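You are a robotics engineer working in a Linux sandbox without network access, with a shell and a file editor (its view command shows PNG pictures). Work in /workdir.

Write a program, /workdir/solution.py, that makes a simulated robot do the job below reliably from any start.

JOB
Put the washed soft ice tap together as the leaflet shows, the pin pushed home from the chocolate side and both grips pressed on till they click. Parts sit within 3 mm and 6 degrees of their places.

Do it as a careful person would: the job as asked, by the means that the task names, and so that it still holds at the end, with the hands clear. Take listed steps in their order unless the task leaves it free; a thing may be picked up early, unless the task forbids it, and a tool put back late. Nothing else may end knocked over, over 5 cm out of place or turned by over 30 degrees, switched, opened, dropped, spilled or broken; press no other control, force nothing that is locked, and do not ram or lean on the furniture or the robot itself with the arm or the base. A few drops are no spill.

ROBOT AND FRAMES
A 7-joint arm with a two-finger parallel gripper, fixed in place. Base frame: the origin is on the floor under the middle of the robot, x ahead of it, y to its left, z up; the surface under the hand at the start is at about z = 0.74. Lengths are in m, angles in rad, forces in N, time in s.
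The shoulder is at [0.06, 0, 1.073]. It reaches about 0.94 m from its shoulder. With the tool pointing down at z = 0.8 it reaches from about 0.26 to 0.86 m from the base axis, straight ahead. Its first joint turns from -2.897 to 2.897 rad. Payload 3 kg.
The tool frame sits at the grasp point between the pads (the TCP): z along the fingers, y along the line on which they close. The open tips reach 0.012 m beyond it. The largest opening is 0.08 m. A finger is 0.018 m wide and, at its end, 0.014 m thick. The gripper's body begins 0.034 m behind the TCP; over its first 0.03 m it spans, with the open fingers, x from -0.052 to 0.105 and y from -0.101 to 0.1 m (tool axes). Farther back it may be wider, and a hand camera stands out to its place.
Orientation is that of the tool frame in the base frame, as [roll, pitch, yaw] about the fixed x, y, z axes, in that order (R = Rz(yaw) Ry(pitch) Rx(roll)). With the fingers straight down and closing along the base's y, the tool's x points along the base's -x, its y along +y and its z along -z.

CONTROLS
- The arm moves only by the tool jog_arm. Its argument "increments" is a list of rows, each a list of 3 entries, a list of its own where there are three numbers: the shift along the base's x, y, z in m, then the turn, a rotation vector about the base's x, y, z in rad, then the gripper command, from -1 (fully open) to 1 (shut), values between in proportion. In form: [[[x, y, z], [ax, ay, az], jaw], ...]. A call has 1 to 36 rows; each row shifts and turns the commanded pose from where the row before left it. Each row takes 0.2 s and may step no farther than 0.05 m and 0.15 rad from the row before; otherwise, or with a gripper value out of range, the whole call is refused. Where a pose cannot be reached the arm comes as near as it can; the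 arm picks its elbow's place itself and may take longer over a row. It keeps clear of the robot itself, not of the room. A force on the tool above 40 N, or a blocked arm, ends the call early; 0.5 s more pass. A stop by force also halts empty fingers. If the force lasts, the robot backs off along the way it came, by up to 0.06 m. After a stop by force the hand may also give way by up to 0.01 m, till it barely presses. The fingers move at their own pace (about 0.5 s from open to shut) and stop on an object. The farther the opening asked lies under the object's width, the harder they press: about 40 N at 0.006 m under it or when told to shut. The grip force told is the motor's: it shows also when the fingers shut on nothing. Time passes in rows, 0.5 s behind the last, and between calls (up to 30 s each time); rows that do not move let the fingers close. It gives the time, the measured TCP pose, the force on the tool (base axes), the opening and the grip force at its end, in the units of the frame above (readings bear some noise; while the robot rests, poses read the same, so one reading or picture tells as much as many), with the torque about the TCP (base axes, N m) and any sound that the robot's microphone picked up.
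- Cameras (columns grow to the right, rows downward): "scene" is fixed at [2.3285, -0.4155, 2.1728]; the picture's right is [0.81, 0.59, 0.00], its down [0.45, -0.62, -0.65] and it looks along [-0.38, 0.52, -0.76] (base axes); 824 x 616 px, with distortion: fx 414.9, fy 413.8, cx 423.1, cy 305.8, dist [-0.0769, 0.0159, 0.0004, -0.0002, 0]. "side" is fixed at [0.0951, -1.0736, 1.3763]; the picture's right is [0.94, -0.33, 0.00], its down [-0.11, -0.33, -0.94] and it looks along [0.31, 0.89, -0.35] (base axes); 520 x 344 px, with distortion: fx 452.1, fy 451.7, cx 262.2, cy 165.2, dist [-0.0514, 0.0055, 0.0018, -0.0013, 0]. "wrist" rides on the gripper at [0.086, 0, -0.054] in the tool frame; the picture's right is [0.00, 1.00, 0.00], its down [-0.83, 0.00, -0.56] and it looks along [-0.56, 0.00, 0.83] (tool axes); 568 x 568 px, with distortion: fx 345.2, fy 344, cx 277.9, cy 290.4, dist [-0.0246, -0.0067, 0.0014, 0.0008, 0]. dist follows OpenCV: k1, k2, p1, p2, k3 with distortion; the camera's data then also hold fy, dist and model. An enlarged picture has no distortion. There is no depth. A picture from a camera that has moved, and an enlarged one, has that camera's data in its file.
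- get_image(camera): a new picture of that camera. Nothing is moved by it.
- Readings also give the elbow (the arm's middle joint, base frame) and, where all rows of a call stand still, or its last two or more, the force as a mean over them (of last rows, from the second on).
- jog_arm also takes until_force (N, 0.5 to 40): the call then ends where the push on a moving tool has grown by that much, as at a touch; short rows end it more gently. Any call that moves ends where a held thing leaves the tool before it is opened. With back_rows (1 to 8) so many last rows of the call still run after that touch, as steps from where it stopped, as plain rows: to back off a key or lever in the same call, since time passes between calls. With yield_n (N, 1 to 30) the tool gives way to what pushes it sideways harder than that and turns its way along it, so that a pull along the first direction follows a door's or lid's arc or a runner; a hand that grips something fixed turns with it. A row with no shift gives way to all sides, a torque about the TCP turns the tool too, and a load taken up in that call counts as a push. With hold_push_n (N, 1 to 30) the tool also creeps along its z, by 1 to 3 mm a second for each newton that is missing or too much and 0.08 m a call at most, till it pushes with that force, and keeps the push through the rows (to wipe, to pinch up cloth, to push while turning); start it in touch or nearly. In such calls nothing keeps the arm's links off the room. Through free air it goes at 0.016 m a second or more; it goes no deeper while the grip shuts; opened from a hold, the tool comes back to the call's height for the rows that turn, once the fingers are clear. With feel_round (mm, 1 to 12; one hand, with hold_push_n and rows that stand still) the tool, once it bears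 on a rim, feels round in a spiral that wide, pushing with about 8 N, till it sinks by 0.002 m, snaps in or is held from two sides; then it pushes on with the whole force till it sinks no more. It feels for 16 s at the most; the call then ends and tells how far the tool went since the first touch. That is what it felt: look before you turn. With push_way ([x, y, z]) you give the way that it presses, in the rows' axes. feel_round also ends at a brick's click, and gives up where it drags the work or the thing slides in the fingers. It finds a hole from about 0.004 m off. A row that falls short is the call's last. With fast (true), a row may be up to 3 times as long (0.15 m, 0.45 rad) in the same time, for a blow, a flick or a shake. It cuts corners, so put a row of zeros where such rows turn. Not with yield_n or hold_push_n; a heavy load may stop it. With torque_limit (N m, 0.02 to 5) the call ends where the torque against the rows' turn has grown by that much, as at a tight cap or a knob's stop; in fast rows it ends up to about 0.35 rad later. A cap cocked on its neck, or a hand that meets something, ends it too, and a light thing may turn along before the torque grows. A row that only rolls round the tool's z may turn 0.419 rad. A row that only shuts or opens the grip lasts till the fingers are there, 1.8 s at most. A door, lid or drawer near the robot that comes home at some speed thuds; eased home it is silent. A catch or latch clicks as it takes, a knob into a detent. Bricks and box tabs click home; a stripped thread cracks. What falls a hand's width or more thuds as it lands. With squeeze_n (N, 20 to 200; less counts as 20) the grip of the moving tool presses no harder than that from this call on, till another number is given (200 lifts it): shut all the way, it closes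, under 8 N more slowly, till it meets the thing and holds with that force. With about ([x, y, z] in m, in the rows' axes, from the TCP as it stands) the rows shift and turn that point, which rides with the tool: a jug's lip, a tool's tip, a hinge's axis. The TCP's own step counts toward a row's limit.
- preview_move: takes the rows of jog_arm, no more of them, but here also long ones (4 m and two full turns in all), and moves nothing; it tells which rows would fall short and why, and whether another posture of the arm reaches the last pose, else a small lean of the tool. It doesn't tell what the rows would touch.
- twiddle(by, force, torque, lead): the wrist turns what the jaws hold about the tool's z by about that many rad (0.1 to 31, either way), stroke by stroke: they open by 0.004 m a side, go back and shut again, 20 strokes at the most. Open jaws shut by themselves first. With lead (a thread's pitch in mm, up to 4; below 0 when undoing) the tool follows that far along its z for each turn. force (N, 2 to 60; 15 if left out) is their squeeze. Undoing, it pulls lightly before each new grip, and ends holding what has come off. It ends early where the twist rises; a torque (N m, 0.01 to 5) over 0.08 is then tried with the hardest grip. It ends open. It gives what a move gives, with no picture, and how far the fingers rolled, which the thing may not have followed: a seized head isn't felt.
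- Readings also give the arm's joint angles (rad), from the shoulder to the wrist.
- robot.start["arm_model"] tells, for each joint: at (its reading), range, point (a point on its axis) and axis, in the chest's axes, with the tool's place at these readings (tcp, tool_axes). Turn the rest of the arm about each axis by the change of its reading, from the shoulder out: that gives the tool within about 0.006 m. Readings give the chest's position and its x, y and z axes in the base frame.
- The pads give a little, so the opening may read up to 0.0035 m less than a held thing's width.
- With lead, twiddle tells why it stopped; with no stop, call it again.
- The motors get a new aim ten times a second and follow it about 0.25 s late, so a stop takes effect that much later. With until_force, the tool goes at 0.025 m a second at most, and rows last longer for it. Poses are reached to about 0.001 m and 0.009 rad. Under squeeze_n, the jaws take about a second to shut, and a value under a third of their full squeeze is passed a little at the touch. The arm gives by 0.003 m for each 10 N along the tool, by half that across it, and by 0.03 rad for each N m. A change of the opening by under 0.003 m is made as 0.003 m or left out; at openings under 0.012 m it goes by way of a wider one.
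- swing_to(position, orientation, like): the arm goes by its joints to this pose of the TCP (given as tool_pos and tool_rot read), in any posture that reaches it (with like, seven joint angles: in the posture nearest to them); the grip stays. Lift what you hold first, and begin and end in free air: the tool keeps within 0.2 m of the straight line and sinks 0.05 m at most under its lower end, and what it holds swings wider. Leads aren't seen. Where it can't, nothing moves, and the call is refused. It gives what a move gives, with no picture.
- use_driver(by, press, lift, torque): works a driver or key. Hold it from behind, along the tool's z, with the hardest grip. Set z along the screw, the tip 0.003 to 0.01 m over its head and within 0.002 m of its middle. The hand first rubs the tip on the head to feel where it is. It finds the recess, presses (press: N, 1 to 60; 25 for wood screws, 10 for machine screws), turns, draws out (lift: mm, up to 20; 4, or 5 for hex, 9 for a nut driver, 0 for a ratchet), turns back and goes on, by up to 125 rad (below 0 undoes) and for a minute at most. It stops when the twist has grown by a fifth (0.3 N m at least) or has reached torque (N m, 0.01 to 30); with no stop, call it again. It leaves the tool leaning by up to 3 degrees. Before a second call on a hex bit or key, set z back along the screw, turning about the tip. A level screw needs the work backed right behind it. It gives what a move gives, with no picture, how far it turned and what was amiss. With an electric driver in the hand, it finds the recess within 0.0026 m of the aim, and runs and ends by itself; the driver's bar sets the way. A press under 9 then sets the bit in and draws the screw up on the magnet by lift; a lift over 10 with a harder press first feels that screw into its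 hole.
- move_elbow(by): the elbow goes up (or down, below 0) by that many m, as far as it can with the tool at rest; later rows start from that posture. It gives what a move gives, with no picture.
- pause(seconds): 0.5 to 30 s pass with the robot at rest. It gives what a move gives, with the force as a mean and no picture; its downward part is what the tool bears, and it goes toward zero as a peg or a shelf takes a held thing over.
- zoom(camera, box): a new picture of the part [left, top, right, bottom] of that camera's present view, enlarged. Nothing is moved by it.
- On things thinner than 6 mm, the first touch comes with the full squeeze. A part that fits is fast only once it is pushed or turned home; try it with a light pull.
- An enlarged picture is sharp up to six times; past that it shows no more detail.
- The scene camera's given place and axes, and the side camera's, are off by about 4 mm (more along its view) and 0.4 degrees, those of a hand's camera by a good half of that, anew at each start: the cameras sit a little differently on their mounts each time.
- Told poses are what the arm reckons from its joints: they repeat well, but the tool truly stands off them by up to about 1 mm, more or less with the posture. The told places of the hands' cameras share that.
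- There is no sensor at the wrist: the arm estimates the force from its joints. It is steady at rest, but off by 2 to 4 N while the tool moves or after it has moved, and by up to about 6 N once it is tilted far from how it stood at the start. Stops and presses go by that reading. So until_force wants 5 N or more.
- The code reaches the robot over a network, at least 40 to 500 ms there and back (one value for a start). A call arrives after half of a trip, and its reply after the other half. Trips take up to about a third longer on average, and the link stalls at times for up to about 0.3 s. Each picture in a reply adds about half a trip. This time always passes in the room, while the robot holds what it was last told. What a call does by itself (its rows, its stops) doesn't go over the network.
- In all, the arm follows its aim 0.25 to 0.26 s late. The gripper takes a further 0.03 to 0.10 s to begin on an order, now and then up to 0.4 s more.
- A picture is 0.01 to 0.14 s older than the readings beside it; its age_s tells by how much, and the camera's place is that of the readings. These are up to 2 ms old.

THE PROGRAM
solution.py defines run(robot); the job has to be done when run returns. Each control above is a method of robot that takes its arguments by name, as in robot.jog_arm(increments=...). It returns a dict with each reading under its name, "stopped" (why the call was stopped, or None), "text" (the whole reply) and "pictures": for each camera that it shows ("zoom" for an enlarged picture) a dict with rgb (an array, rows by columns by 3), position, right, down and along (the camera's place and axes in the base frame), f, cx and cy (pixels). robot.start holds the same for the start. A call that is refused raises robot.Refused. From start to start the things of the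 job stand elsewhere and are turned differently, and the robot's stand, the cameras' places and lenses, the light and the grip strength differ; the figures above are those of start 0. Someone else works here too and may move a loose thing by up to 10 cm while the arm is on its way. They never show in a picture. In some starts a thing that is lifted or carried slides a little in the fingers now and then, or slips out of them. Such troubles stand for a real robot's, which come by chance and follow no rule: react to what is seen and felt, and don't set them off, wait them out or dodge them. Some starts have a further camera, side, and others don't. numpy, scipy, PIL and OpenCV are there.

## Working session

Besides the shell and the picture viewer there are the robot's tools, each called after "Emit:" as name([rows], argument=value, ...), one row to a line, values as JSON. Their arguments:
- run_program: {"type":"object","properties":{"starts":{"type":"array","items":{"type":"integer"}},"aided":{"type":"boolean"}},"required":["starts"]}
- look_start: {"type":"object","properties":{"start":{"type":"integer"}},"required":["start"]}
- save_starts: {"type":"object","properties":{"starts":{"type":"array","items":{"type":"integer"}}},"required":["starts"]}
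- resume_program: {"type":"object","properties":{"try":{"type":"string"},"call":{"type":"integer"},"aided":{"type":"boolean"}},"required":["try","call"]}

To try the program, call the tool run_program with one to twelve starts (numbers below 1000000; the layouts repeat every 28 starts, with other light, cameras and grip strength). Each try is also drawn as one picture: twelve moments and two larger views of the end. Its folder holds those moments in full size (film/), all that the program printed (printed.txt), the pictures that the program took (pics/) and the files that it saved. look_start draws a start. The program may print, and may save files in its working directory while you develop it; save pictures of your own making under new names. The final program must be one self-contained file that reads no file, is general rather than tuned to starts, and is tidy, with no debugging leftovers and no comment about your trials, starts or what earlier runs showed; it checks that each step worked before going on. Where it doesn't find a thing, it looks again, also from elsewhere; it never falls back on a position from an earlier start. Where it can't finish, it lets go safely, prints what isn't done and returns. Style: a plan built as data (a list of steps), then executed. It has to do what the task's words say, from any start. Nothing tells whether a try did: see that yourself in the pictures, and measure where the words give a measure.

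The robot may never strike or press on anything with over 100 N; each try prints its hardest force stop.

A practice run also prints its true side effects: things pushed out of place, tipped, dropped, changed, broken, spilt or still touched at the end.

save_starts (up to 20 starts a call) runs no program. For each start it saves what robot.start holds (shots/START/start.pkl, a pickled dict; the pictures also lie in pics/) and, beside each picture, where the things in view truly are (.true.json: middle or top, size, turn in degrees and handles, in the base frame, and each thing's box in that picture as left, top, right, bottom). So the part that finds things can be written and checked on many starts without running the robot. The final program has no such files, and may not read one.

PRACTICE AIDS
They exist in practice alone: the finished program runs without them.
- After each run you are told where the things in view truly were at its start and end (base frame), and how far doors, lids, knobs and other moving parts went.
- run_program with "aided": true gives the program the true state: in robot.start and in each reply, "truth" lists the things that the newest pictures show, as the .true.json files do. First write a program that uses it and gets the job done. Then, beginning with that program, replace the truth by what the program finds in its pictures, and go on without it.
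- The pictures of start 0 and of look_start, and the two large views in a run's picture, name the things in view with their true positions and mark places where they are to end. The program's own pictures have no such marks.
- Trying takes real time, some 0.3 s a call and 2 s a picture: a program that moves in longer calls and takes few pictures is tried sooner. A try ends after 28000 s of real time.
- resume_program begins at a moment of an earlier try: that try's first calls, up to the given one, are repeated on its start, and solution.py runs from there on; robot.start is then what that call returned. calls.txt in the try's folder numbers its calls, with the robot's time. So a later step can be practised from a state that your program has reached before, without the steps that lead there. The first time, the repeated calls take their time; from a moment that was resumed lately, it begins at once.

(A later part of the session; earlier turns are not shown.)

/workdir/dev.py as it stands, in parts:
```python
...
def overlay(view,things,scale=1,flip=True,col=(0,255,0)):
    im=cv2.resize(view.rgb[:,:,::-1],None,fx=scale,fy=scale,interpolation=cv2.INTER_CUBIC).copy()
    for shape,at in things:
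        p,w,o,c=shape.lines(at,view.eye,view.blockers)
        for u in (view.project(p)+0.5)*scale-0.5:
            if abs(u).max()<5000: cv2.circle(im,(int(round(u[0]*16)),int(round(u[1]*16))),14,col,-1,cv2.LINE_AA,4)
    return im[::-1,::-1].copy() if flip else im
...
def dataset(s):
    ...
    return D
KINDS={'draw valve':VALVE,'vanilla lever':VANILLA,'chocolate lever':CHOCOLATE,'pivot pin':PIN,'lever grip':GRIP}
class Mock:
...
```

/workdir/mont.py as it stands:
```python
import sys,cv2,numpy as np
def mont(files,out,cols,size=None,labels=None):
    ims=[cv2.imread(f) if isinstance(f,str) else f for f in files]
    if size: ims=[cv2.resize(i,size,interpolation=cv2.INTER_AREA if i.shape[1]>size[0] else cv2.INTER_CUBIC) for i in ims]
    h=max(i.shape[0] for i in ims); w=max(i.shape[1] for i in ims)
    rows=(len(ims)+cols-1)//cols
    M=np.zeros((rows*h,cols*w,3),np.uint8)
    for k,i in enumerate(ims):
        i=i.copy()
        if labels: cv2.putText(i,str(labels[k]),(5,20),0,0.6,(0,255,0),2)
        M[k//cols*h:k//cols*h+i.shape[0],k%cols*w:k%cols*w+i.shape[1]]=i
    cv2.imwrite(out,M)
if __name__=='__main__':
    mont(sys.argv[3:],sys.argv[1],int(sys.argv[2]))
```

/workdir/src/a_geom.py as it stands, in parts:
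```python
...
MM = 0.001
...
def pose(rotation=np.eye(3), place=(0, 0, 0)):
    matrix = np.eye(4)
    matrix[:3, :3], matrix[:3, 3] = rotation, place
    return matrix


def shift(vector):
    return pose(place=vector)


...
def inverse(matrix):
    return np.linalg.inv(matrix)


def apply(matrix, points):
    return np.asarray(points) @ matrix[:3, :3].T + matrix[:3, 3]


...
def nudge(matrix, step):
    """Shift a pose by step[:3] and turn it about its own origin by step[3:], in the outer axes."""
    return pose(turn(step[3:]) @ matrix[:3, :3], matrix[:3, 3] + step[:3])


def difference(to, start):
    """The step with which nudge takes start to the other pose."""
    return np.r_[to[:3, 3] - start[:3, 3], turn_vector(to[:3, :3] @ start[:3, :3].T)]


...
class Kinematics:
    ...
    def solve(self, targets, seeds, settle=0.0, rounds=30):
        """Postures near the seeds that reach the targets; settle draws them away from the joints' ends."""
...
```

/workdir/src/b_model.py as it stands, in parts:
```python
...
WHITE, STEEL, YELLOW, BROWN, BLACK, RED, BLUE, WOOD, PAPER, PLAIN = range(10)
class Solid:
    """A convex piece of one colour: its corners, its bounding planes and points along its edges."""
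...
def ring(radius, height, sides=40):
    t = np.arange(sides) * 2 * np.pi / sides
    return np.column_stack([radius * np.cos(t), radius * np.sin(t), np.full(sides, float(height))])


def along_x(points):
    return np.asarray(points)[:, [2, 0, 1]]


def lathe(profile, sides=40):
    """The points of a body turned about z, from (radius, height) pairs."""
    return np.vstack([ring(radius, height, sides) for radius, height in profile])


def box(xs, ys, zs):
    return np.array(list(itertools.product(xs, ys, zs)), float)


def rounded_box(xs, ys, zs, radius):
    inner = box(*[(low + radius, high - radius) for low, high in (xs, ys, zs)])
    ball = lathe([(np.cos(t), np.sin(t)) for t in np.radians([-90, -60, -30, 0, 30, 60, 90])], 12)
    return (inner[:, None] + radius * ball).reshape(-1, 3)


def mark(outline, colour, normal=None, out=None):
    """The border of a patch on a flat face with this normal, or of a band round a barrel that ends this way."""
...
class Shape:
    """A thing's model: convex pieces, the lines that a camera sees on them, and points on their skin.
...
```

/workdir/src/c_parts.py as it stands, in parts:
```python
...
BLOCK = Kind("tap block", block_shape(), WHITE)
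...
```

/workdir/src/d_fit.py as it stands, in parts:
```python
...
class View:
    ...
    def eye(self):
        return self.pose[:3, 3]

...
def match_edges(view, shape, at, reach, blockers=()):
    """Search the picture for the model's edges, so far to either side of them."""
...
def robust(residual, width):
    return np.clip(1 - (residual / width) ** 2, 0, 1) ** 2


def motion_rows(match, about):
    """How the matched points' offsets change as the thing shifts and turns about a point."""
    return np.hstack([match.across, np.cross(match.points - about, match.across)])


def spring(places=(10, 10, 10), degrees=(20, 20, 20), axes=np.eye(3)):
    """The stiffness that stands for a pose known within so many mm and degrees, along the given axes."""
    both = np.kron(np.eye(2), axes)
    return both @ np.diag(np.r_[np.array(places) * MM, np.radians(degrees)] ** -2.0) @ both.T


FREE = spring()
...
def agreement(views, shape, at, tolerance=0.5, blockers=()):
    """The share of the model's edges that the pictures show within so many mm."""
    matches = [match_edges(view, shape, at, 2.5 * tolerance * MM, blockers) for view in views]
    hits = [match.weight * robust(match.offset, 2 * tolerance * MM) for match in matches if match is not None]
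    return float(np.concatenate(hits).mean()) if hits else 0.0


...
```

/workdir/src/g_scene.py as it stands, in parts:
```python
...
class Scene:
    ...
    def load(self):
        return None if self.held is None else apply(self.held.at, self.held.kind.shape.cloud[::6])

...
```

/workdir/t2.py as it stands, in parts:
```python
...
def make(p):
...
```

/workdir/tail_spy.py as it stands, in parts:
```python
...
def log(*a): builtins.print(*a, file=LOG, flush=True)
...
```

```bash
cd /workdir; cut -c1-90 runs/015_start0/log.txt
```

```text
try [ 0.   -0.2   0.    2.3   0.    1.05 -3.2 ] [0.54 0.   1.07]
   1 5s swing 0  p[ 537.3    0.6 1068.4] F[-0.3  0.6 -0.7] w80.1 g0  
    got [ 0.05 -0.2  -0.04  2.3  -0.01  1.05 -3.19]
try [ 0.   -0.2   0.    2.3   0.    1.05 -0.3 ] [0.54 0.   1.07]
   2 10s swing 0  p[ 537.     0.  1068.8] F[-1.4 -0.4 -0.9] w80.1 g0  
    got [-0.04 -0.2   0.04  2.3   0.01  1.05 -0.31]
try [ 0.   -0.2   0.    2.3   0.    1.05 -3.2 ] [0.54 0.   1.07]
   3 15s swing 0  p[ 537.3    0.1 1068.7] F[ 0.2  1.1 -1.4] w80.1 g0  
    got [ 0.07 -0.2  -0.06  2.3  -0.01  1.05 -3.19]
try [ 0.   -0.2   0.    2.3   0.    1.05 -0.1 ] [0.54 0.   1.07]
   4 20s swing 0  p[ 537.2    0.3 1069.1] F[-0.8 -0.5 -1.6] w80.1 g0  
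    got [-0.03 -0.2   0.03  2.3   0.01  1.05 -0.11]
try [ 0.   -0.2   0.    2.3   0.    1.05 -3.2 ] [0.54 0.   1.07]
   5 25s swing 0  p[ 537.7    0.1 1068.5] F[ 0.2  0.7 -0.9] w80.1 g0  
    got [ 0.04 -0.2  -0.04  2.3  -0.01  1.05 -3.19]
try [ 0.   -0.2   0.    2.3   0.    1.05  0.8 ] [0.54 0.   1.07]
   6 31s swing 0  p[ 537.2   -0.1 1068.4] F[ 0.1 -0.3 -1.4] w80.1 g0  
    got [-0.05 -0.2   0.04  2.3   0.01  1.05  0.79]
try [ 0.   -0.2   0.    2.3   0.    1.05 -3.2 ] [0.54 0.   1.07]
   7 37s swing 0  p[ 537.2    0.1 1068.6] F[-0.4  0.4 -2. ] w80.1 g0  
    got [ 0.07 -0.2  -0.06  2.3  -0.02  1.04 -3.18]
try [ 0.   -0.2   0.    2.3   0.    1.05  1.9 ] [0.54 0.   1.07]
   8 45s swing 0  p[ 537.7    0.4 1068.7] F[-0.3 -0.3  0.4] w80.1 g0  
    got [-0.03 -0.2   0.03  2.3   0.01  1.05  1.9 ]
try [-0.31 -0.2   0.03  2.57  0.    0.77 -1.84] [ 0.48 -0.12  0.97]
   9 50s swing 0  p[ 475.8 -120.6  974.8] F[-0.2  0.7 -0.9] w80.1 g0  
    got [-0.26 -0.2  -0.02  2.57 -0.01  0.78 -1.83]
try [ 0.88  0.31 -0.11  2.28 -1.11  1.63  1.31] [0.49 0.15 0.96]
   10 56s swing 0  p[485.1 145.9 957.8] F[ 0.  -0.3 -6.2] w80.1 g0  
    got [ 0.87  0.31 -0.1   2.28 -1.11  1.64  1.31]
try [-0.31 -0.2   0.03  2.57  0.    0.77 -1.84] [ 0.48 -0.12  0.97]
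   11 61s swing 0  p[ 476.2 -119.9  974.4] F[-0.1  0.  -1.1] w80.1 g0  
    got [-0.23 -0.2  -0.05  2.57 -0.03  0.77 -1.82]
try [ 0.88  0.31 -0.11  2.28 -1.11  1.63  0.5 ] [0.49 0.15 0.96]
   12 64s swing 0  p[485.5 146.  958.6] F[ 0.4 -0.1 -6.1] w80.1 g0  
    got [ 0.86  0.31 -0.09  2.28 -1.11  1.64  0.5 ]
try [-0.31  0.03  0.03  2.57  0.    0.54 -1.84] [ 0.49 -0.12  0.89]
   13 68s swing 0  p[ 491.4 -124.2  892.9] F[ 0.   0.7 -0.7] w80.1 g0  
    got [-0.17  0.03 -0.1   2.57  0.01  0.54 -1.85]
try [ 0.88  0.61 -0.11  2.28 -1.11  1.63  1.31] [0.45 0.11 0.85]
   14 74s swing 0  p[453.  106.5 850.1] F[-0.6  0.5 -5.3] w80.1 g0  
    got [ 0.89  0.61 -0.12  2.28 -1.11  1.63  1.31]
try [-0.31  0.03  0.03  2.57  0.    0.54  0.  ] [ 0.49 -0.12  0.89]
   15 76s swing 0  p[ 491.3 -124.4  892.6] F[ 0.  -0.7 -1.2] w80.1 g0  
    got [-0.23  0.03 -0.05  2.57  0.01  0.54 -0.01]
try [ 0.88  0.61 -0.11  2.28 -1.11  1.63  1.31] [0.45 0.11 0.85]
   16 79s swing 0  p[453.1 106.8 849.8] F[-1.7  0.4 -5.5] w80.1 g0  
    got [ 0.87  0.61 -0.1   2.28 -1.11  1.64  1.31]
```

```bash
cd /workdir
cat dimfit.py; sed -n 1,40p t3.py; python3 - <<'E'
import glob,cv2,sys
sys.path.insert(0,'/workdir')
from mont import mont
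mont([cv2.imread(f'/workdir/runs/013_start0/pics/{n}_zoom.png')[::-1,::-1].copy() for n in ('074','095','129')],'/workdir/v/a.png',3,size=(640,640))
E
```

```text
from dev import *
from scipy.spatial import cKDTree
def dimfit(make,P,groups,corr,reaches,free=None,fitcorr=False,perview=0.3):
    """groups: list of [views, at]. per view small shift allowed"""
    keys=[k for k in P if free is None or k in free]
    nv=sum(len(g[0]) for g in groups); n=len(keys)+6*len(groups)+6+3*nv
    extra=np.zeros((nv,3))
    for reach in np.array(reaches)*MM:
        S=make(P); tree=cKDTree(np.c_[S.edges[:,:3],abs(S.edges[:,3:6])*0.0002])
        D=[]
        for k in keys:
            S2=make({**P,k:P[k]+0.02}); t2=cKDTree(np.c_[S2.edges[:,:3],abs(S2.edges[:,3:6])*0.003])
            j=t2.query(np.c_[S.edges[:,:3],abs(S.edges[:,3:6])*0.003])[1]; d=(S2.edges[j,:3]-S.edges[:,:3])
            d-=np.sum(d*S.edges[:,3:6],1)[:,None]*S.edges[:,3:6]; d/=0.02*MM; d[np.linalg.norm(d,axis=1)>3]=0; D.append(d)
        D=np.array(D); tree=cKDTree(S.edges[:,:3])
        rows=[];off=[];w=[];iv=0
        for gi,(views,at) in enumerate(groups):
            for v in views:
                v.pose=shift(extra[iv])@v.told@corr
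                m=match_edges(v,S,at,reach)
                R=np.zeros((len(m.points),n)); j=tree.query(apply(inverse(at),m.points))[1]
                R[:,:len(keys)]=np.einsum('kni,ni->nk',D[:,j],m.across@at[:3,:3])
                o=len(keys)+6*gi; R[:,o:o+6]=motion_rows(m,at[:3,3])
                o=len(keys)+6*len(groups)
                if fitcorr: R[:,o:o+6]=-motion_rows(m,v.eye)@np.kron(np.eye(2),v.told[:3,:3])
                R[:,o+6+3*iv:o+9+3*iv]=-m.across
                rows.append(R);off.append(m.offset);w.append(m.weight);iv+=1
        st=np.eye(n)*0.3; 
        for gi in range(len(groups)): o=len(keys)+6*gi; st[o:o+6,o:o+6]=spring()
        o=len(keys)+6*len(groups); st[o:o+6,o:o+6]=spring((1,1,1),(.12,.12,.12)); st[o+6:,o+6:]=np.eye(3*nv)*(0.8/perview)**2*3
        pull=np.zeros(n); pull[o:o+6]=difference(np.eye(4),corr)*fitcorr; pull[o+6:]=-extra.ravel()
        rows=np.vstack(rows);off=np.concatenate(off);w=np.concatenate(w)
        s=solve_step(rows,off,w,reach,st,pull)
        P={**P,**{k:P[k]+s[i]/MM for i,k in enumerate(keys)}}
        for gi,g in enumerate(groups): g[1]=nudge(g[1],s[len(keys)+6*gi:][:6])
        corr=nudge(corr,s[o:o+6]); extra+=s[o+6:].reshape(-1,3)
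    print({k:round(float(v),2) for k,v in P.items()}); print('corr',difference(corr,np.eye(4))*1000,'med res',np.median(abs(off[w>0.5]))*1000); print('extra',(extra*1000).ravel())
    for g in groups: print(g[1][:3,3]*1000,Rotation.from_matrix(g[1][:3,:3]).as_euler('xyz',degrees=True))
    return P,corr
from dimfit import *
corr=pickle.load(open('corr0.pkl','rb'))
L=lambda r,ks:[View(loadpic(f'runs/{r}/pics/{k:03d}_zoom.png'),corr) for k in ks]
def lever(p):
    g=type('g',(),p); colour='y'
    prongs = [Solid([(side * x, y, z) for x, y in ((g.pi, g.ay-1), (g.w, g.ay-1), (g.w, g.py), (g.pt, g.py), (g.pi, g.pc))
                     for z in (-11, g.pz)], colour) for side in (-1, 1)]
    return Shape([Solid(along_x(lathe([(g.r, -g.w), (g.r, g.w)])), colour),
                  Solid(rounded_box((-g.sx, g.sx), (-g.sy, g.sy), (5, g.sz), 1.5), colour),
                  Solid(box((-g.w, g.w), (2, g.ay), (-11, g.az)), colour), *prongs,
                  Solid(lathe([(g.tr, 55), (g.tr, g.tz), (g.tt, g.top)], 24), "steel")],
                 [mark(along_x(ring(g.hr, side * g.w)), side * X) for side in (-1, 1)])
P=dict(pi=5.8,ay=28,w=9,py=43,pt=8.2,pc=39,pz=-1,az=-1,r=11,sx=7,sy=6,sz=57,tr=3.5,tz=65,tt=2.3,top=67,hr=4.85)
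G=[[L('006_start0',(4,9,14)),tpose([0.639,-0.101,0.789],63,[0,.016,.028])],[L('006_start0',(19,24,4)),tpose([0.667,-0.011,0.789],-145,[0,.016,.028])]]
P,_=dimfit(lever,P,G,corr,[3,2,2,1.5,1],free=['hr'],perview=0.6)
P,_=dimfit(lever,P,G,corr,[1.5,1,1,0.6,0.6,0.4,0.4],perview=0.6)
ims=[overlay(v,[(lever(P),g[1])]) for g,vs in ((G[0],G[0][0][::2]),(G[1],G[1][0][:1])) for v in vs]
def valve(p):
    g=type('g',(),p)
    return Shape([Solid(lathe([(g.r0, 0), (g.r, g.z0), (g.r, g.z1)])),
                  Solid(lathe([(g.rn, 49), (g.rn, 69)], 24)),
                  Solid(lathe([(g.rh, g.z2), (g.rh, g.z3), (g.rt, g.top)]))],
                 [mark(ring(g.rr, height)) for height in (g.a,g.b,g.c,g.d)])
P=dict(r0=9.5,r=12,z0=3,z1=52,rn=5,rh=12,z2=68,z3=77,rt=11,top=78,rr=12.1,a=9,b=11.5,c=39,d=41.5)
G=[[L('007_start0',(3,8)),tpose([0.656,0.357,0.789],0,[0,0,.039])]]
P,_=dimfit(valve,P,G,corr,[2,2,1.5,1],free=['rn'],perview=0.6)
P,_=dimfit(valve,P,G,corr,[2,1.5,1,1,0.6,0.6,0.4,0.4],perview=0.6,free=[k for k in P if k!='top'])
ims+=[overlay(G[0][0][0],[(valve(P),G[0][1])])]
def pin(p):
    g=type('g',(),p)
    return Shape([Solid(lathe([(g.rb, -g.h), (g.r, 1-g.h), (g.r, -1), (g.rb, 0)]), "red"),
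                  Solid(lathe([(g.rs, -1), (g.rs, g.z1), (g.rt, g.z2)], 24), "steel")])
P=dict(rb=8,r=9,h=20,rs=3,z1=103,rt=1.2,z2=109)
G=[[L('006_start0',(29,34,38)),shift([0.551,-0.081,0.762])@spin(X,-90)@shift([0,0,-.0445])]]
P,_=dimfit(pin,P,G,corr,[2,2,1.5,1,1,0.6,0.6,0.4,0.4],perview=0.6)
ims+=[overlay(G[0][0][0],[(pin(P),G[0][1])])]
def grip(p):
    g=type('g',(),p)
    return Shape([Solid(lathe([(g.r0, 0), (g.r1, g.z1), (g.r2, g.z2), (g.r3, g.z3), (g.r4, 28)]), "black")],
                 [mark(ring(g.h, 0), -Z)])
```

View /workdir/v/a.png

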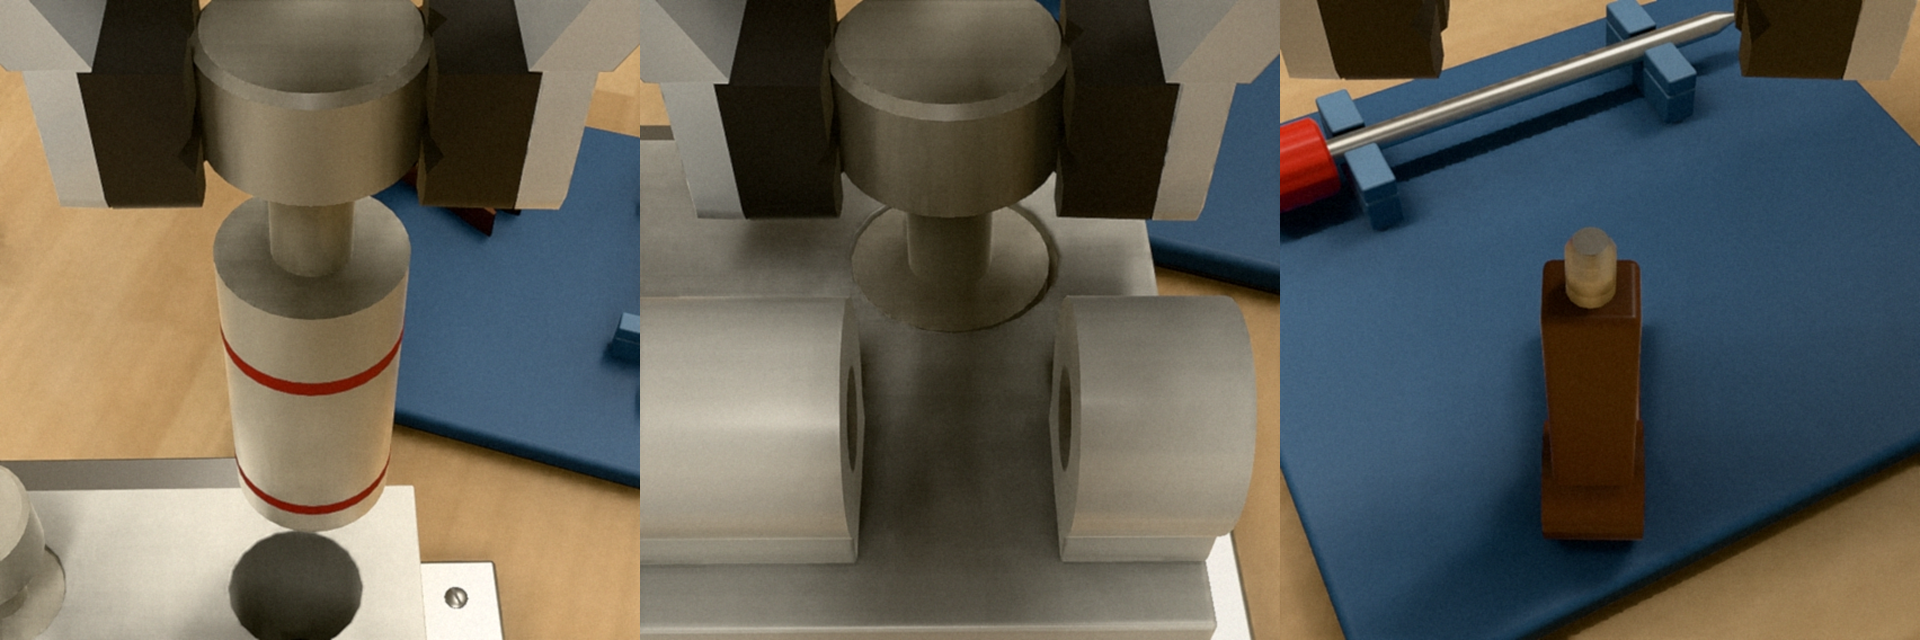

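```bash
cd /workdir; cat > dimfit.py <<'E'
from dev import *
def dimfit(make,P,groups,reaches,free=None,perview=0.25,stiff=None,show=True):
    """groups: list of [views, at]; per view small shift allowed"""
    keys=[k for k in P if free is None or k in free]
    nv=sum(len(g[0]) for g in groups); n=len(keys)+6*len(groups)+3*nv
    extra=np.zeros((nv,3)); base=[v.pose.copy() for g in groups for v in g[0]]; first=[g[1].copy() for g in groups]
    for reach in np.array(reaches)*MM:
        S=make(P); D=[]
        for k in keys:
            S2=make({**P,k:P[k]+0.02}); t2=cKDTree(np.c_[S2.edges[:,:3],abs(S2.edges[:,3:6])*0.003])
            j=t2.query(np.c_[S.edges[:,:3],abs(S.edges[:,3:6])*0.003])[1]; d=(S2.edges[j,:3]-S.edges[:,:3])
            d-=np.sum(d*S.edges[:,3:6],1)[:,None]*S.edges[:,3:6]; d/=0.02*MM; d[np.linalg.norm(d,axis=1)>3]=0; D.append(d)
        D=np.array(D); tree=cKDTree(S.edges[:,:3])
        rows=[];off=[];w=[];iv=0
        for gi,(views,at) in enumerate(groups):
            for v in views:
                v.pose=shift(extra[iv])@base[iv]
                m=match_edges(v,S,at,reach)
                if m is not None:
                    R=np.zeros((len(m.points),n),np.float32); j=tree.query(apply(inverse(at),m.points))[1]
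                    R[:,:len(keys)]=np.einsum('kni,ni->nk',D[:,j],m.across@at[:3,:3])
                    o=len(keys)+6*gi; R[:,o:o+6]=motion_rows(m,at[:3,3])
                    o=len(keys)+6*len(groups); R[:,o+3*iv:o+3+3*iv]=-m.across
                    rows.append(R);off.append(m.offset);w.append(m.weight*30/max(len(m.weight),300))
                iv+=1
        st=np.eye(n)/(2*MM)**2; pull=np.zeros(n)
        for gi,g in enumerate(groups): o=len(keys)+6*gi; st[o:o+6,o:o+6]=FREE if stiff is None else stiff[gi]; pull[o:o+6]=difference(first[gi],g[1])
        o=len(keys)+6*len(groups); st[o:,o:]=np.eye(3*nv)/(perview*MM)**2; pull[o:]=-extra.ravel()
        rows=np.vstack(rows);off=np.concatenate(off);w=np.concatenate(w)/max(0.35*reach,0.15*MM)**2
        s=np.zeros(n)
        for width in (1.5,1,0.7,0.5):
            tr=w*robust(off-rows@s,max(width*reach,0.25*MM)); s=np.linalg.solve(rows.T@(rows*tr[:,None])+st,rows.T@(tr*off)+st@pull)
        P={**P,**{k:P[k]+s[i]/MM for i,k in enumerate(keys)}}
        for gi,g in enumerate(groups): g[1]=nudge(g[1],s[len(keys)+6*gi:][:6])
        extra+=s[o:].reshape(-1,3)
    print({k:round(float(v),2) for k,v in P.items()},'agree',np.mean([agreement(g[0],make(P),g[1],0.3) for g in groups]).round(3))
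    return P
E
python3 t12.py 0 1 2 4 6 7 8 9 11 13 16 17 18 > /tmp/o.txt; cut -c1-230 /tmp/o.txt
cat > t16.py <<'E'
from dimfit import *
res=pickle.load(open('res.pkl','rb')); S=(0,1,2,4,6,7,8,9,11,13,16,17,18)
DS={s:dataset(s) for s in S}
def groups(*names):
    G=[];T=[]
    for s in S:
        for i,(t,vs) in enumerate(DS[s]['parts']):
            at,q,bad=res[s,i]
            if t['name'] in names and not bad and q>0.7: G.append([vs,at.copy()]); T.append((t,DS[s]['table']))
    return G,T
def report(G,T,shape):
    e=np.array([np.r_[apply(g[1],shape.middle)-t['centre'],tb-0.74,t['tilt']/1000] for g,(t,tb) in zip(G,T)])*1000
    for m in (e[:,4]<10,e[:,4]>=10):
        if m.any(): print(m.sum(),'mean',e[m].mean(0)[:4],'sd',e[m].std(0)[:4])
def valve(p):
    g=type('g',(),p)
    return Shape([Solid(lathe([(g.r0, 0), (g.r, g.z0), (g.r, g.z1)]),WHITE), Solid(lathe([(g.rn, 47), (g.rn, 69)], 24),WHITE),
                  Solid(lathe([(g.rh, g.z2), (g.rh, g.z3), (g.rt, g.top)]),WHITE)],
                 [mark(ring(g.rr, h),RED,out=w*Z) for h,w in ((g.a,-1),(g.b,1),(g.c,-1),(g.d,1))])
P=dict(r0=9.5,r=12,z0=3.5,z1=50,rn=4.9,rh=12,z2=66,z3=77,rt=11,top=78,rr=12.05,a=8.5,b=10.8,c=36.4,d=38.7)
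G,T=groups('draw valve'); P=dimfit(valve,P,G,[1.5,1,1,0.6,0.6,0.4,0.4]); report(G,T,valve(P))
def lever(p,colour=YELLOW):
    g=type('g',(),p)
    prong=((g.pi,27),(g.w,27),(g.w,g.py),(g.pt,g.py),(g.pi,g.pc))
    return Shape([Solid(along_x(lathe([(g.r,-g.w),(g.r,g.w)])),colour),Solid(rounded_box((-g.sx,g.sx),(-g.sy,g.sy),(5,g.sz),1.7),colour),
      Solid(box((-g.w,g.w),(g.a0,g.ay),(g.lo,g.az)),colour),*[Solid([(s*x,y,z) for x,y in prong for z in (g.lo,g.az)],colour) for s in (-1,1)],
      Solid(lathe([(g.tr,55),(g.tr,g.tz),(g.tt,g.top)],24),STEEL)],[mark(along_x(ring(g.hr,s*g.w)),PLAIN,s*X) for s in (-1,1)])
P=dict(pi=5.7,a0=5,ay=28.4,w=9,py=43,pt=7.7,pc=38.5,az=-0.2,lo=-11,r=11,sx=7,sy=6,sz=57,tr=3.5,tz=64.8,tt=2.4,top=67,hr=4.9)
G,T=groups('vanilla lever'); P=dimfit(lever,P,G,[1.5,1,1,0.6,0.6,0.4,0.4]); report(G,T,lever(P))
def grip(p):
    g=type('g',(),p)
    return Shape([Solid(lathe([(g.r0,0),(g.r1,g.z1),(g.r2,g.z2),(g.r3,g.z3),(g.r4,g.top)]),BLACK)],[mark(ring(g.h,0),PLAIN,-Z)],spacing=2)
P=dict(r0=10.4,r1=11.9,z1=11.2,r2=12.4,z2=19.9,r3=11,z3=25,r4=4.6,top=28,h=5.35)
G,T=groups('lever grip'); P=dimfit(grip,P,G,[1.5,1,1,0.6,0.6,0.4,0.4]); report(G,T,grip(P))
def block(p):
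    g=type('g',(),p); front=g.fy
    solids=[Solid(box((-g.hx,g.hx),(front,g.by),(g.z0,g.deck)),WHITE)]; marks=[]; pivot=np.array([0,g.py,g.pz])
    for low,high in ((-g.lx,-g.g2),(-g.g1,g.g1),(g.g2,g.lx)):
        solids.append(Solid(along_x(lathe([(g.lr,low),(g.lr,high)]))+pivot,WHITE))
        solids.append(Solid(box((low,high),(g.py-g.pw,g.py+g.pw),(90,104)),WHITE))
        marks+=[mark(along_x(ring(g.hr,x))+pivot,PLAIN,way) for x,way in ((low,-X),(high,X))]
    for side,colour in ((-1,YELLOW),(1,BROWN)):
        marks.append(mark(ring(g.br,0)+(side*g.bx,g.bory,g.deck),PLAIN,Z))
        marks.append(mark([(side*x,front,z) for x,z in ((g.l0,g.l2),(g.l1,g.l2),(g.l1,g.l3),(g.l0,g.l3))],colour,-Y))
    solids.append(Solid(box((-g.sx,g.sx),(30,g.sy),(10,g.sz)),STEEL))
    solids.append(Solid(box((-g.px,g.px),(g.p0,g.p1),(0,g.pt)),STEEL))
    return Shape(solids,marks,spacing=8)
P=dict(fy=-37.5,hx=52,by=35.3,z0=37.8,deck=97,py=-21.5,pz=108.2,lx=52,g1=18.3,g2=37.7,lr=11,pw=9,hr=4.85,br=12.4,bx=28,bory=12.5,l0=5,l1=49,l2=61,l3=83.2,sx=35.2,sy=47,sz=90.5,px=85,p0=-65,p1=65,pt=10)
G=[[DS[s]['block'],[t for t in DS[s]['things'] if t.kind is BLOCK][0].at.copy()] for s in S]
P=dimfit(block,P,G,[2,1.5,1,0.6,0.6,0.4,0.4],free=[k for k in P if k not in('py','pz')],stiff=[spring((5,5,5),(.05,.05,2))]*len(G))
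print(np.array([g[1][2,3] for g in G])*1000)
cv2.imwrite('v/a.png',np.hstack([overlay(G[0][0][k],[(block(P),G[0][1])],1.5) for k in (2,4)]))
E
python3 t16.py
```

```text
0: choc 0.91 pin 0.71 BAD[ 0. -0. -6.] 95/11 vani 0.95 grip 0.88 valv 0.93 valv 0.89 grip 0.84 0.6
1: choc 0.65 BAD[-0.  6. -7.] 3/0 pin 0.84 vani 0.96 valv 0.89 grip 0.90 grip 0.93 valv 0.86 0.8
2: choc 0.90 pin 0.69 BAD[ 2.  2. -5.] 95/11 vani 0.90 valv 0.95 grip 0.85 valv 0.86 grip 0.87 0.6
4: pin 0.00 BAD[1000. 1000. 1000.] 0/11 choc 0.88 vani 0.34 BAD[ 4. -3. 31.] 79/92 grip 0.86 grip 0.90 valv 0.92 valv 0.00 BAD[1000. 1000. 1000.] 0/0 0.3
6: choc 0.90 pin 0.60 BAD[ 4. -3. -1.] 84/11 vani 0.94 valv 0.68 grip 0.90 valv 0.87 grip 0.85 0.6
7: pin 0.00 BAD[1000. 1000. 1000.] 0/11 vani 0.93 choc 0.00 BAD[1000. 1000. 1000.] 0/0 valv 0.44 BAD[ 9. -1. 14.] 3/0 valv 0.87 BAD[ 3.  1. -1.] 90/90 grip 0.88 grip 0.93 0.7
8: pin 0.70 BAD[-1.  1. -4.] 93/11 choc 0.86 vani 0.36 BAD[ 4. -9. 22.] 77/92 grip 0.89 valv 0.94 grip 0.91 valv 0.85 0.7
9: choc 0.75 pin 0.81 vani 0.95 grip 0.84 grip 0.92 valv 0.87 valv 0.85 BAD[ 2. -2. -1.] 90/90 0.6
11: pin 0.00 BAD[1000. 1000. 1000.] 0/11 vani 0.94 choc 0.45 BAD[ 15. -15. -10.] 18/0 grip 0.85 valv 0.37 BAD[10. -2. 23.] 24/0 grip 0.71 valv 0.90 0.6
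13: pin 0.81 vani 0.87 choc 0.35 BAD[-3. -6.  2.] 92/83 valv 0.33 BAD[-24.   2.  13.] 42/0 valv 0.94 grip 0.90 grip 0.89 0.8
16: pin 0.72 BAD[-0.  2. -7.] 96/11 choc 0.94 vani 0.37 BAD[ 2. -0. 12.] 89/92 valv 0.97 valv 0.91 grip 0.94 grip 0.95 0.5
17: choc 0.67 BAD[-1.  4. -1.] 5/0 pin 0.72 vani 0.77 valv 0.25 BAD[ 4. -4. 25.] 154/0 grip 0.81 grip 0.81 valv 0.87 0.6
18: pin 0.78 vani 0.93 choc 0.83 grip 0.92 grip 0.91 valv 0.82 valv 0.92 0.5bash:  3582 Killed                     python3 t16.py
```

View /workdir/v/a.png

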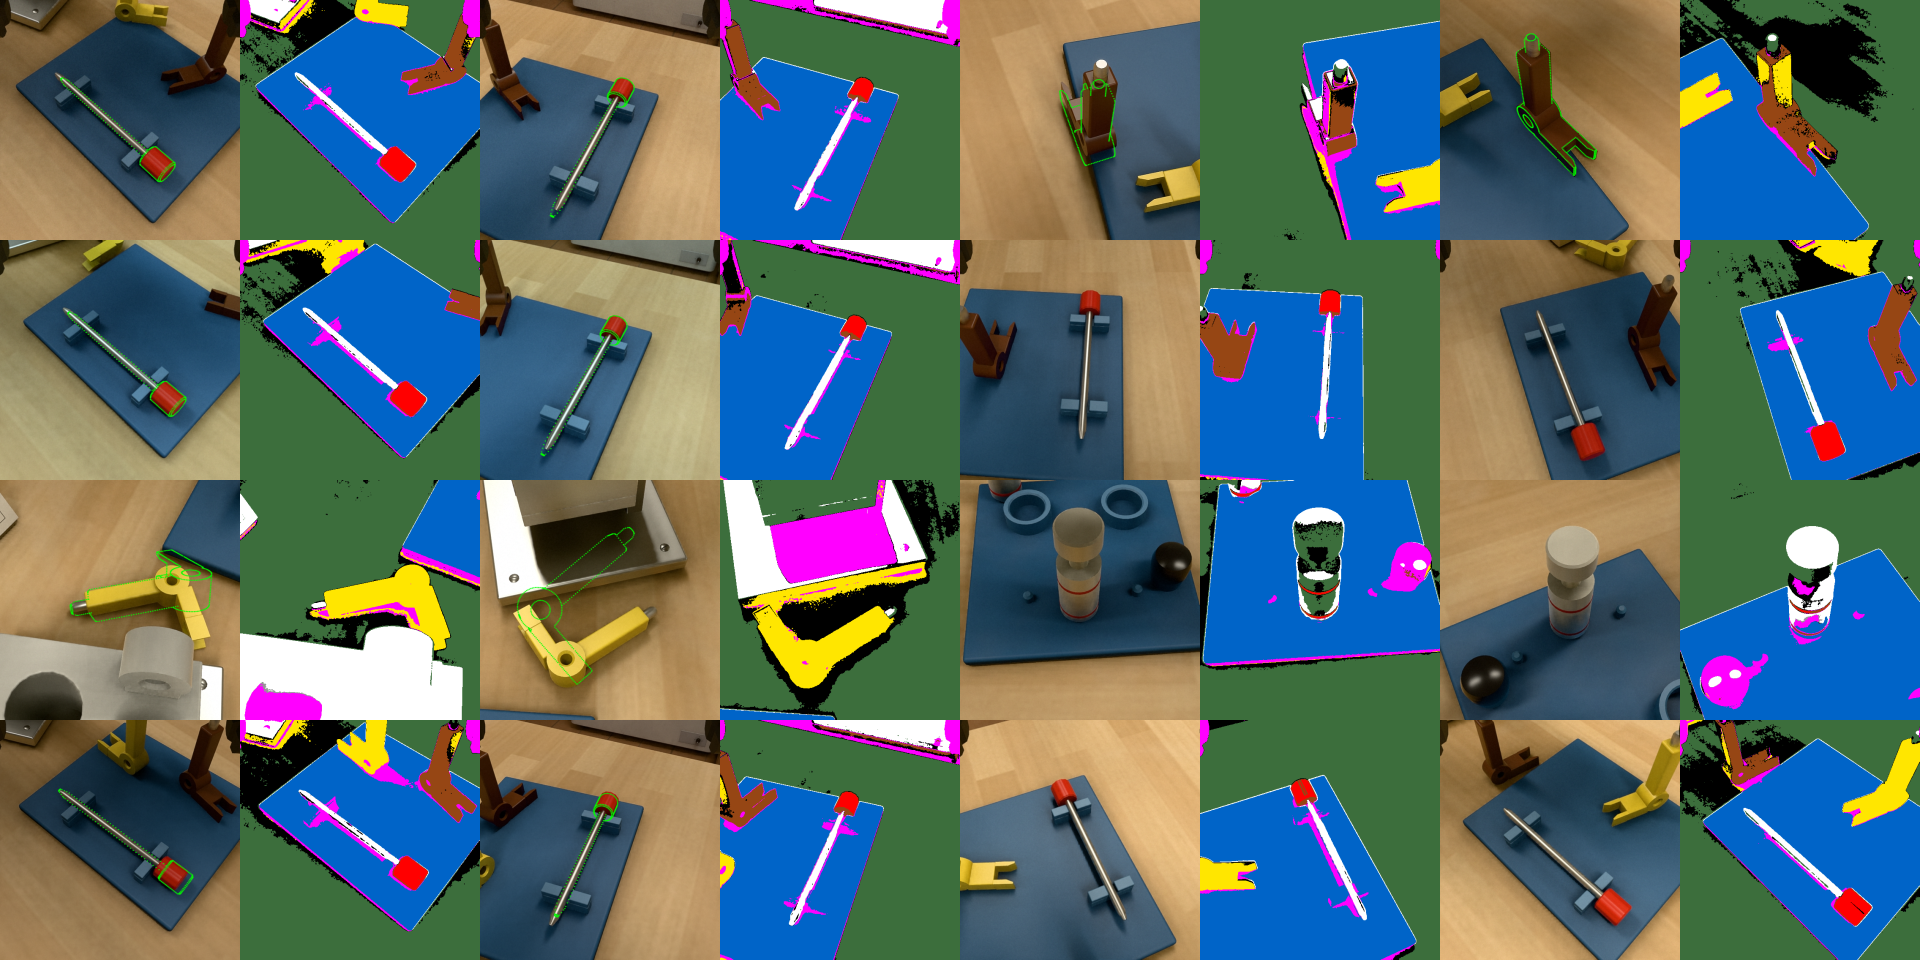

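```bash
cd /workdir; python3 - <<'E'
s=open('dimfit.py').read()
s=s.replace("                iv+=1\n","                iv+=1; v.smooth.clear(); v.__dict__.pop('colours',None); v.__dict__.pop('hues',None)\n")
s=s.replace("np.mean([agreement(g[0],make(P),g[1],0.3) for g in groups])","np.mean([agreement(g[0],make(P),g[1],0.3) for g in groups[:4]])")
s=s.replace("R=np.zeros((len(m.points),n),np.float32)","R=np.zeros((len(m.points),n))")
open('dimfit.py','w').write(s)
s=open('t16.py').read()
s=s.replace("G=[[DS[s]['block'],[t for t in DS[s]['things'] if t.kind is BLOCK][0].at.copy()] for s in S]","G=[[DS[s]['block'],[t for t in DS[s]['things'] if t.kind is BLOCK][0].at.copy()] for s in S[:8]]")
open('t16.py','w').write(s)
E
time python3 t16.py
```

```text
{'r0': 9.5, 'r': 12.05, 'z0': 3.05, 'z1': 49.67, 'rn': 5.09, 'rh': 12.02, 'z2': 65.94, 'z3': 77.01, 'rt': 11.0, 'top': 78.01, 'rr': 12.02, 'a': 8.16, 'b': 10.35, 'c': 36.14, 'd': 38.31} agree 0.877
8 mean [-0.16 -0.05  0.15  0.91] sd [0.89 1.25 0.2  0.26]
10 mean [ 0.21  0.51 -0.18  0.84] sd [0.98 0.77 0.7  0.66]
{'pi': 5.58, 'a0': 6.07, 'ay': 28.3, 'w': 9.06, 'py': 42.96, 'pt': 7.74, 'pc': 38.06, 'az': -0.02, 'lo': -10.71, 'r': 11.0, 'sx': 7.0, 'sy': 6.09, 'sz': 57.09, 'tr': 3.49, 'tz': 64.88, 'tt': 2.39, 'top': 66.99, 'hr': 4.92} agree 0.89
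8 mean [0.46 0.18 0.07 0.9 ] sd [0.79 1.   0.71 0.67]
2 mean [ 0.78  0.38 -0.05  0.73] sd [0.31 0.06 0.23 0.06]
{'r0': 10.41, 'r1': 11.77, 'z1': 11.74, 'r2': 12.31, 'z2': 18.51, 'r3': 10.96, 'z3': 24.93, 'r4': 3.61, 'top': 27.48, 'h': 5.3} agree 0.872
15 mean [ 0.18  0.33 -0.28  0.9 ] sd [1.09 0.96 0.71 0.56]
11 mean [ 0.23 -0.09  0.18  0.98] sd [1.06 0.8  0.7  0.53]
{'fy': -37.52, 'hx': 51.84, 'by': 35.37, 'z0': 37.69, 'deck': 97.06, 'py': -21.5, 'pz': 108.2, 'lx': 52.01, 'g1': 18.24, 'g2': 37.71, 'lr': 11.05, 'pw': 8.74, 'hr': 4.86, 'br': 12.42, 'bx': 27.97, 'bory': 12.45, 'l0': 4.99, 'l1': 48.97, 'l2': 60.78, 'l3': 83.15, 'sx': 35.8, 'sy': 47.07, 'sz': 90.99, 'px': 83.53, 'p0': -63.53, 'p1': 64.31, 'pt': 12.41} agree 0.841
[740.6  740.85 740.73 741.02 741.52 741.15 741.33 739.75]
real	0m42.663s
user	0m46.612s
sys	0m1.454s
```

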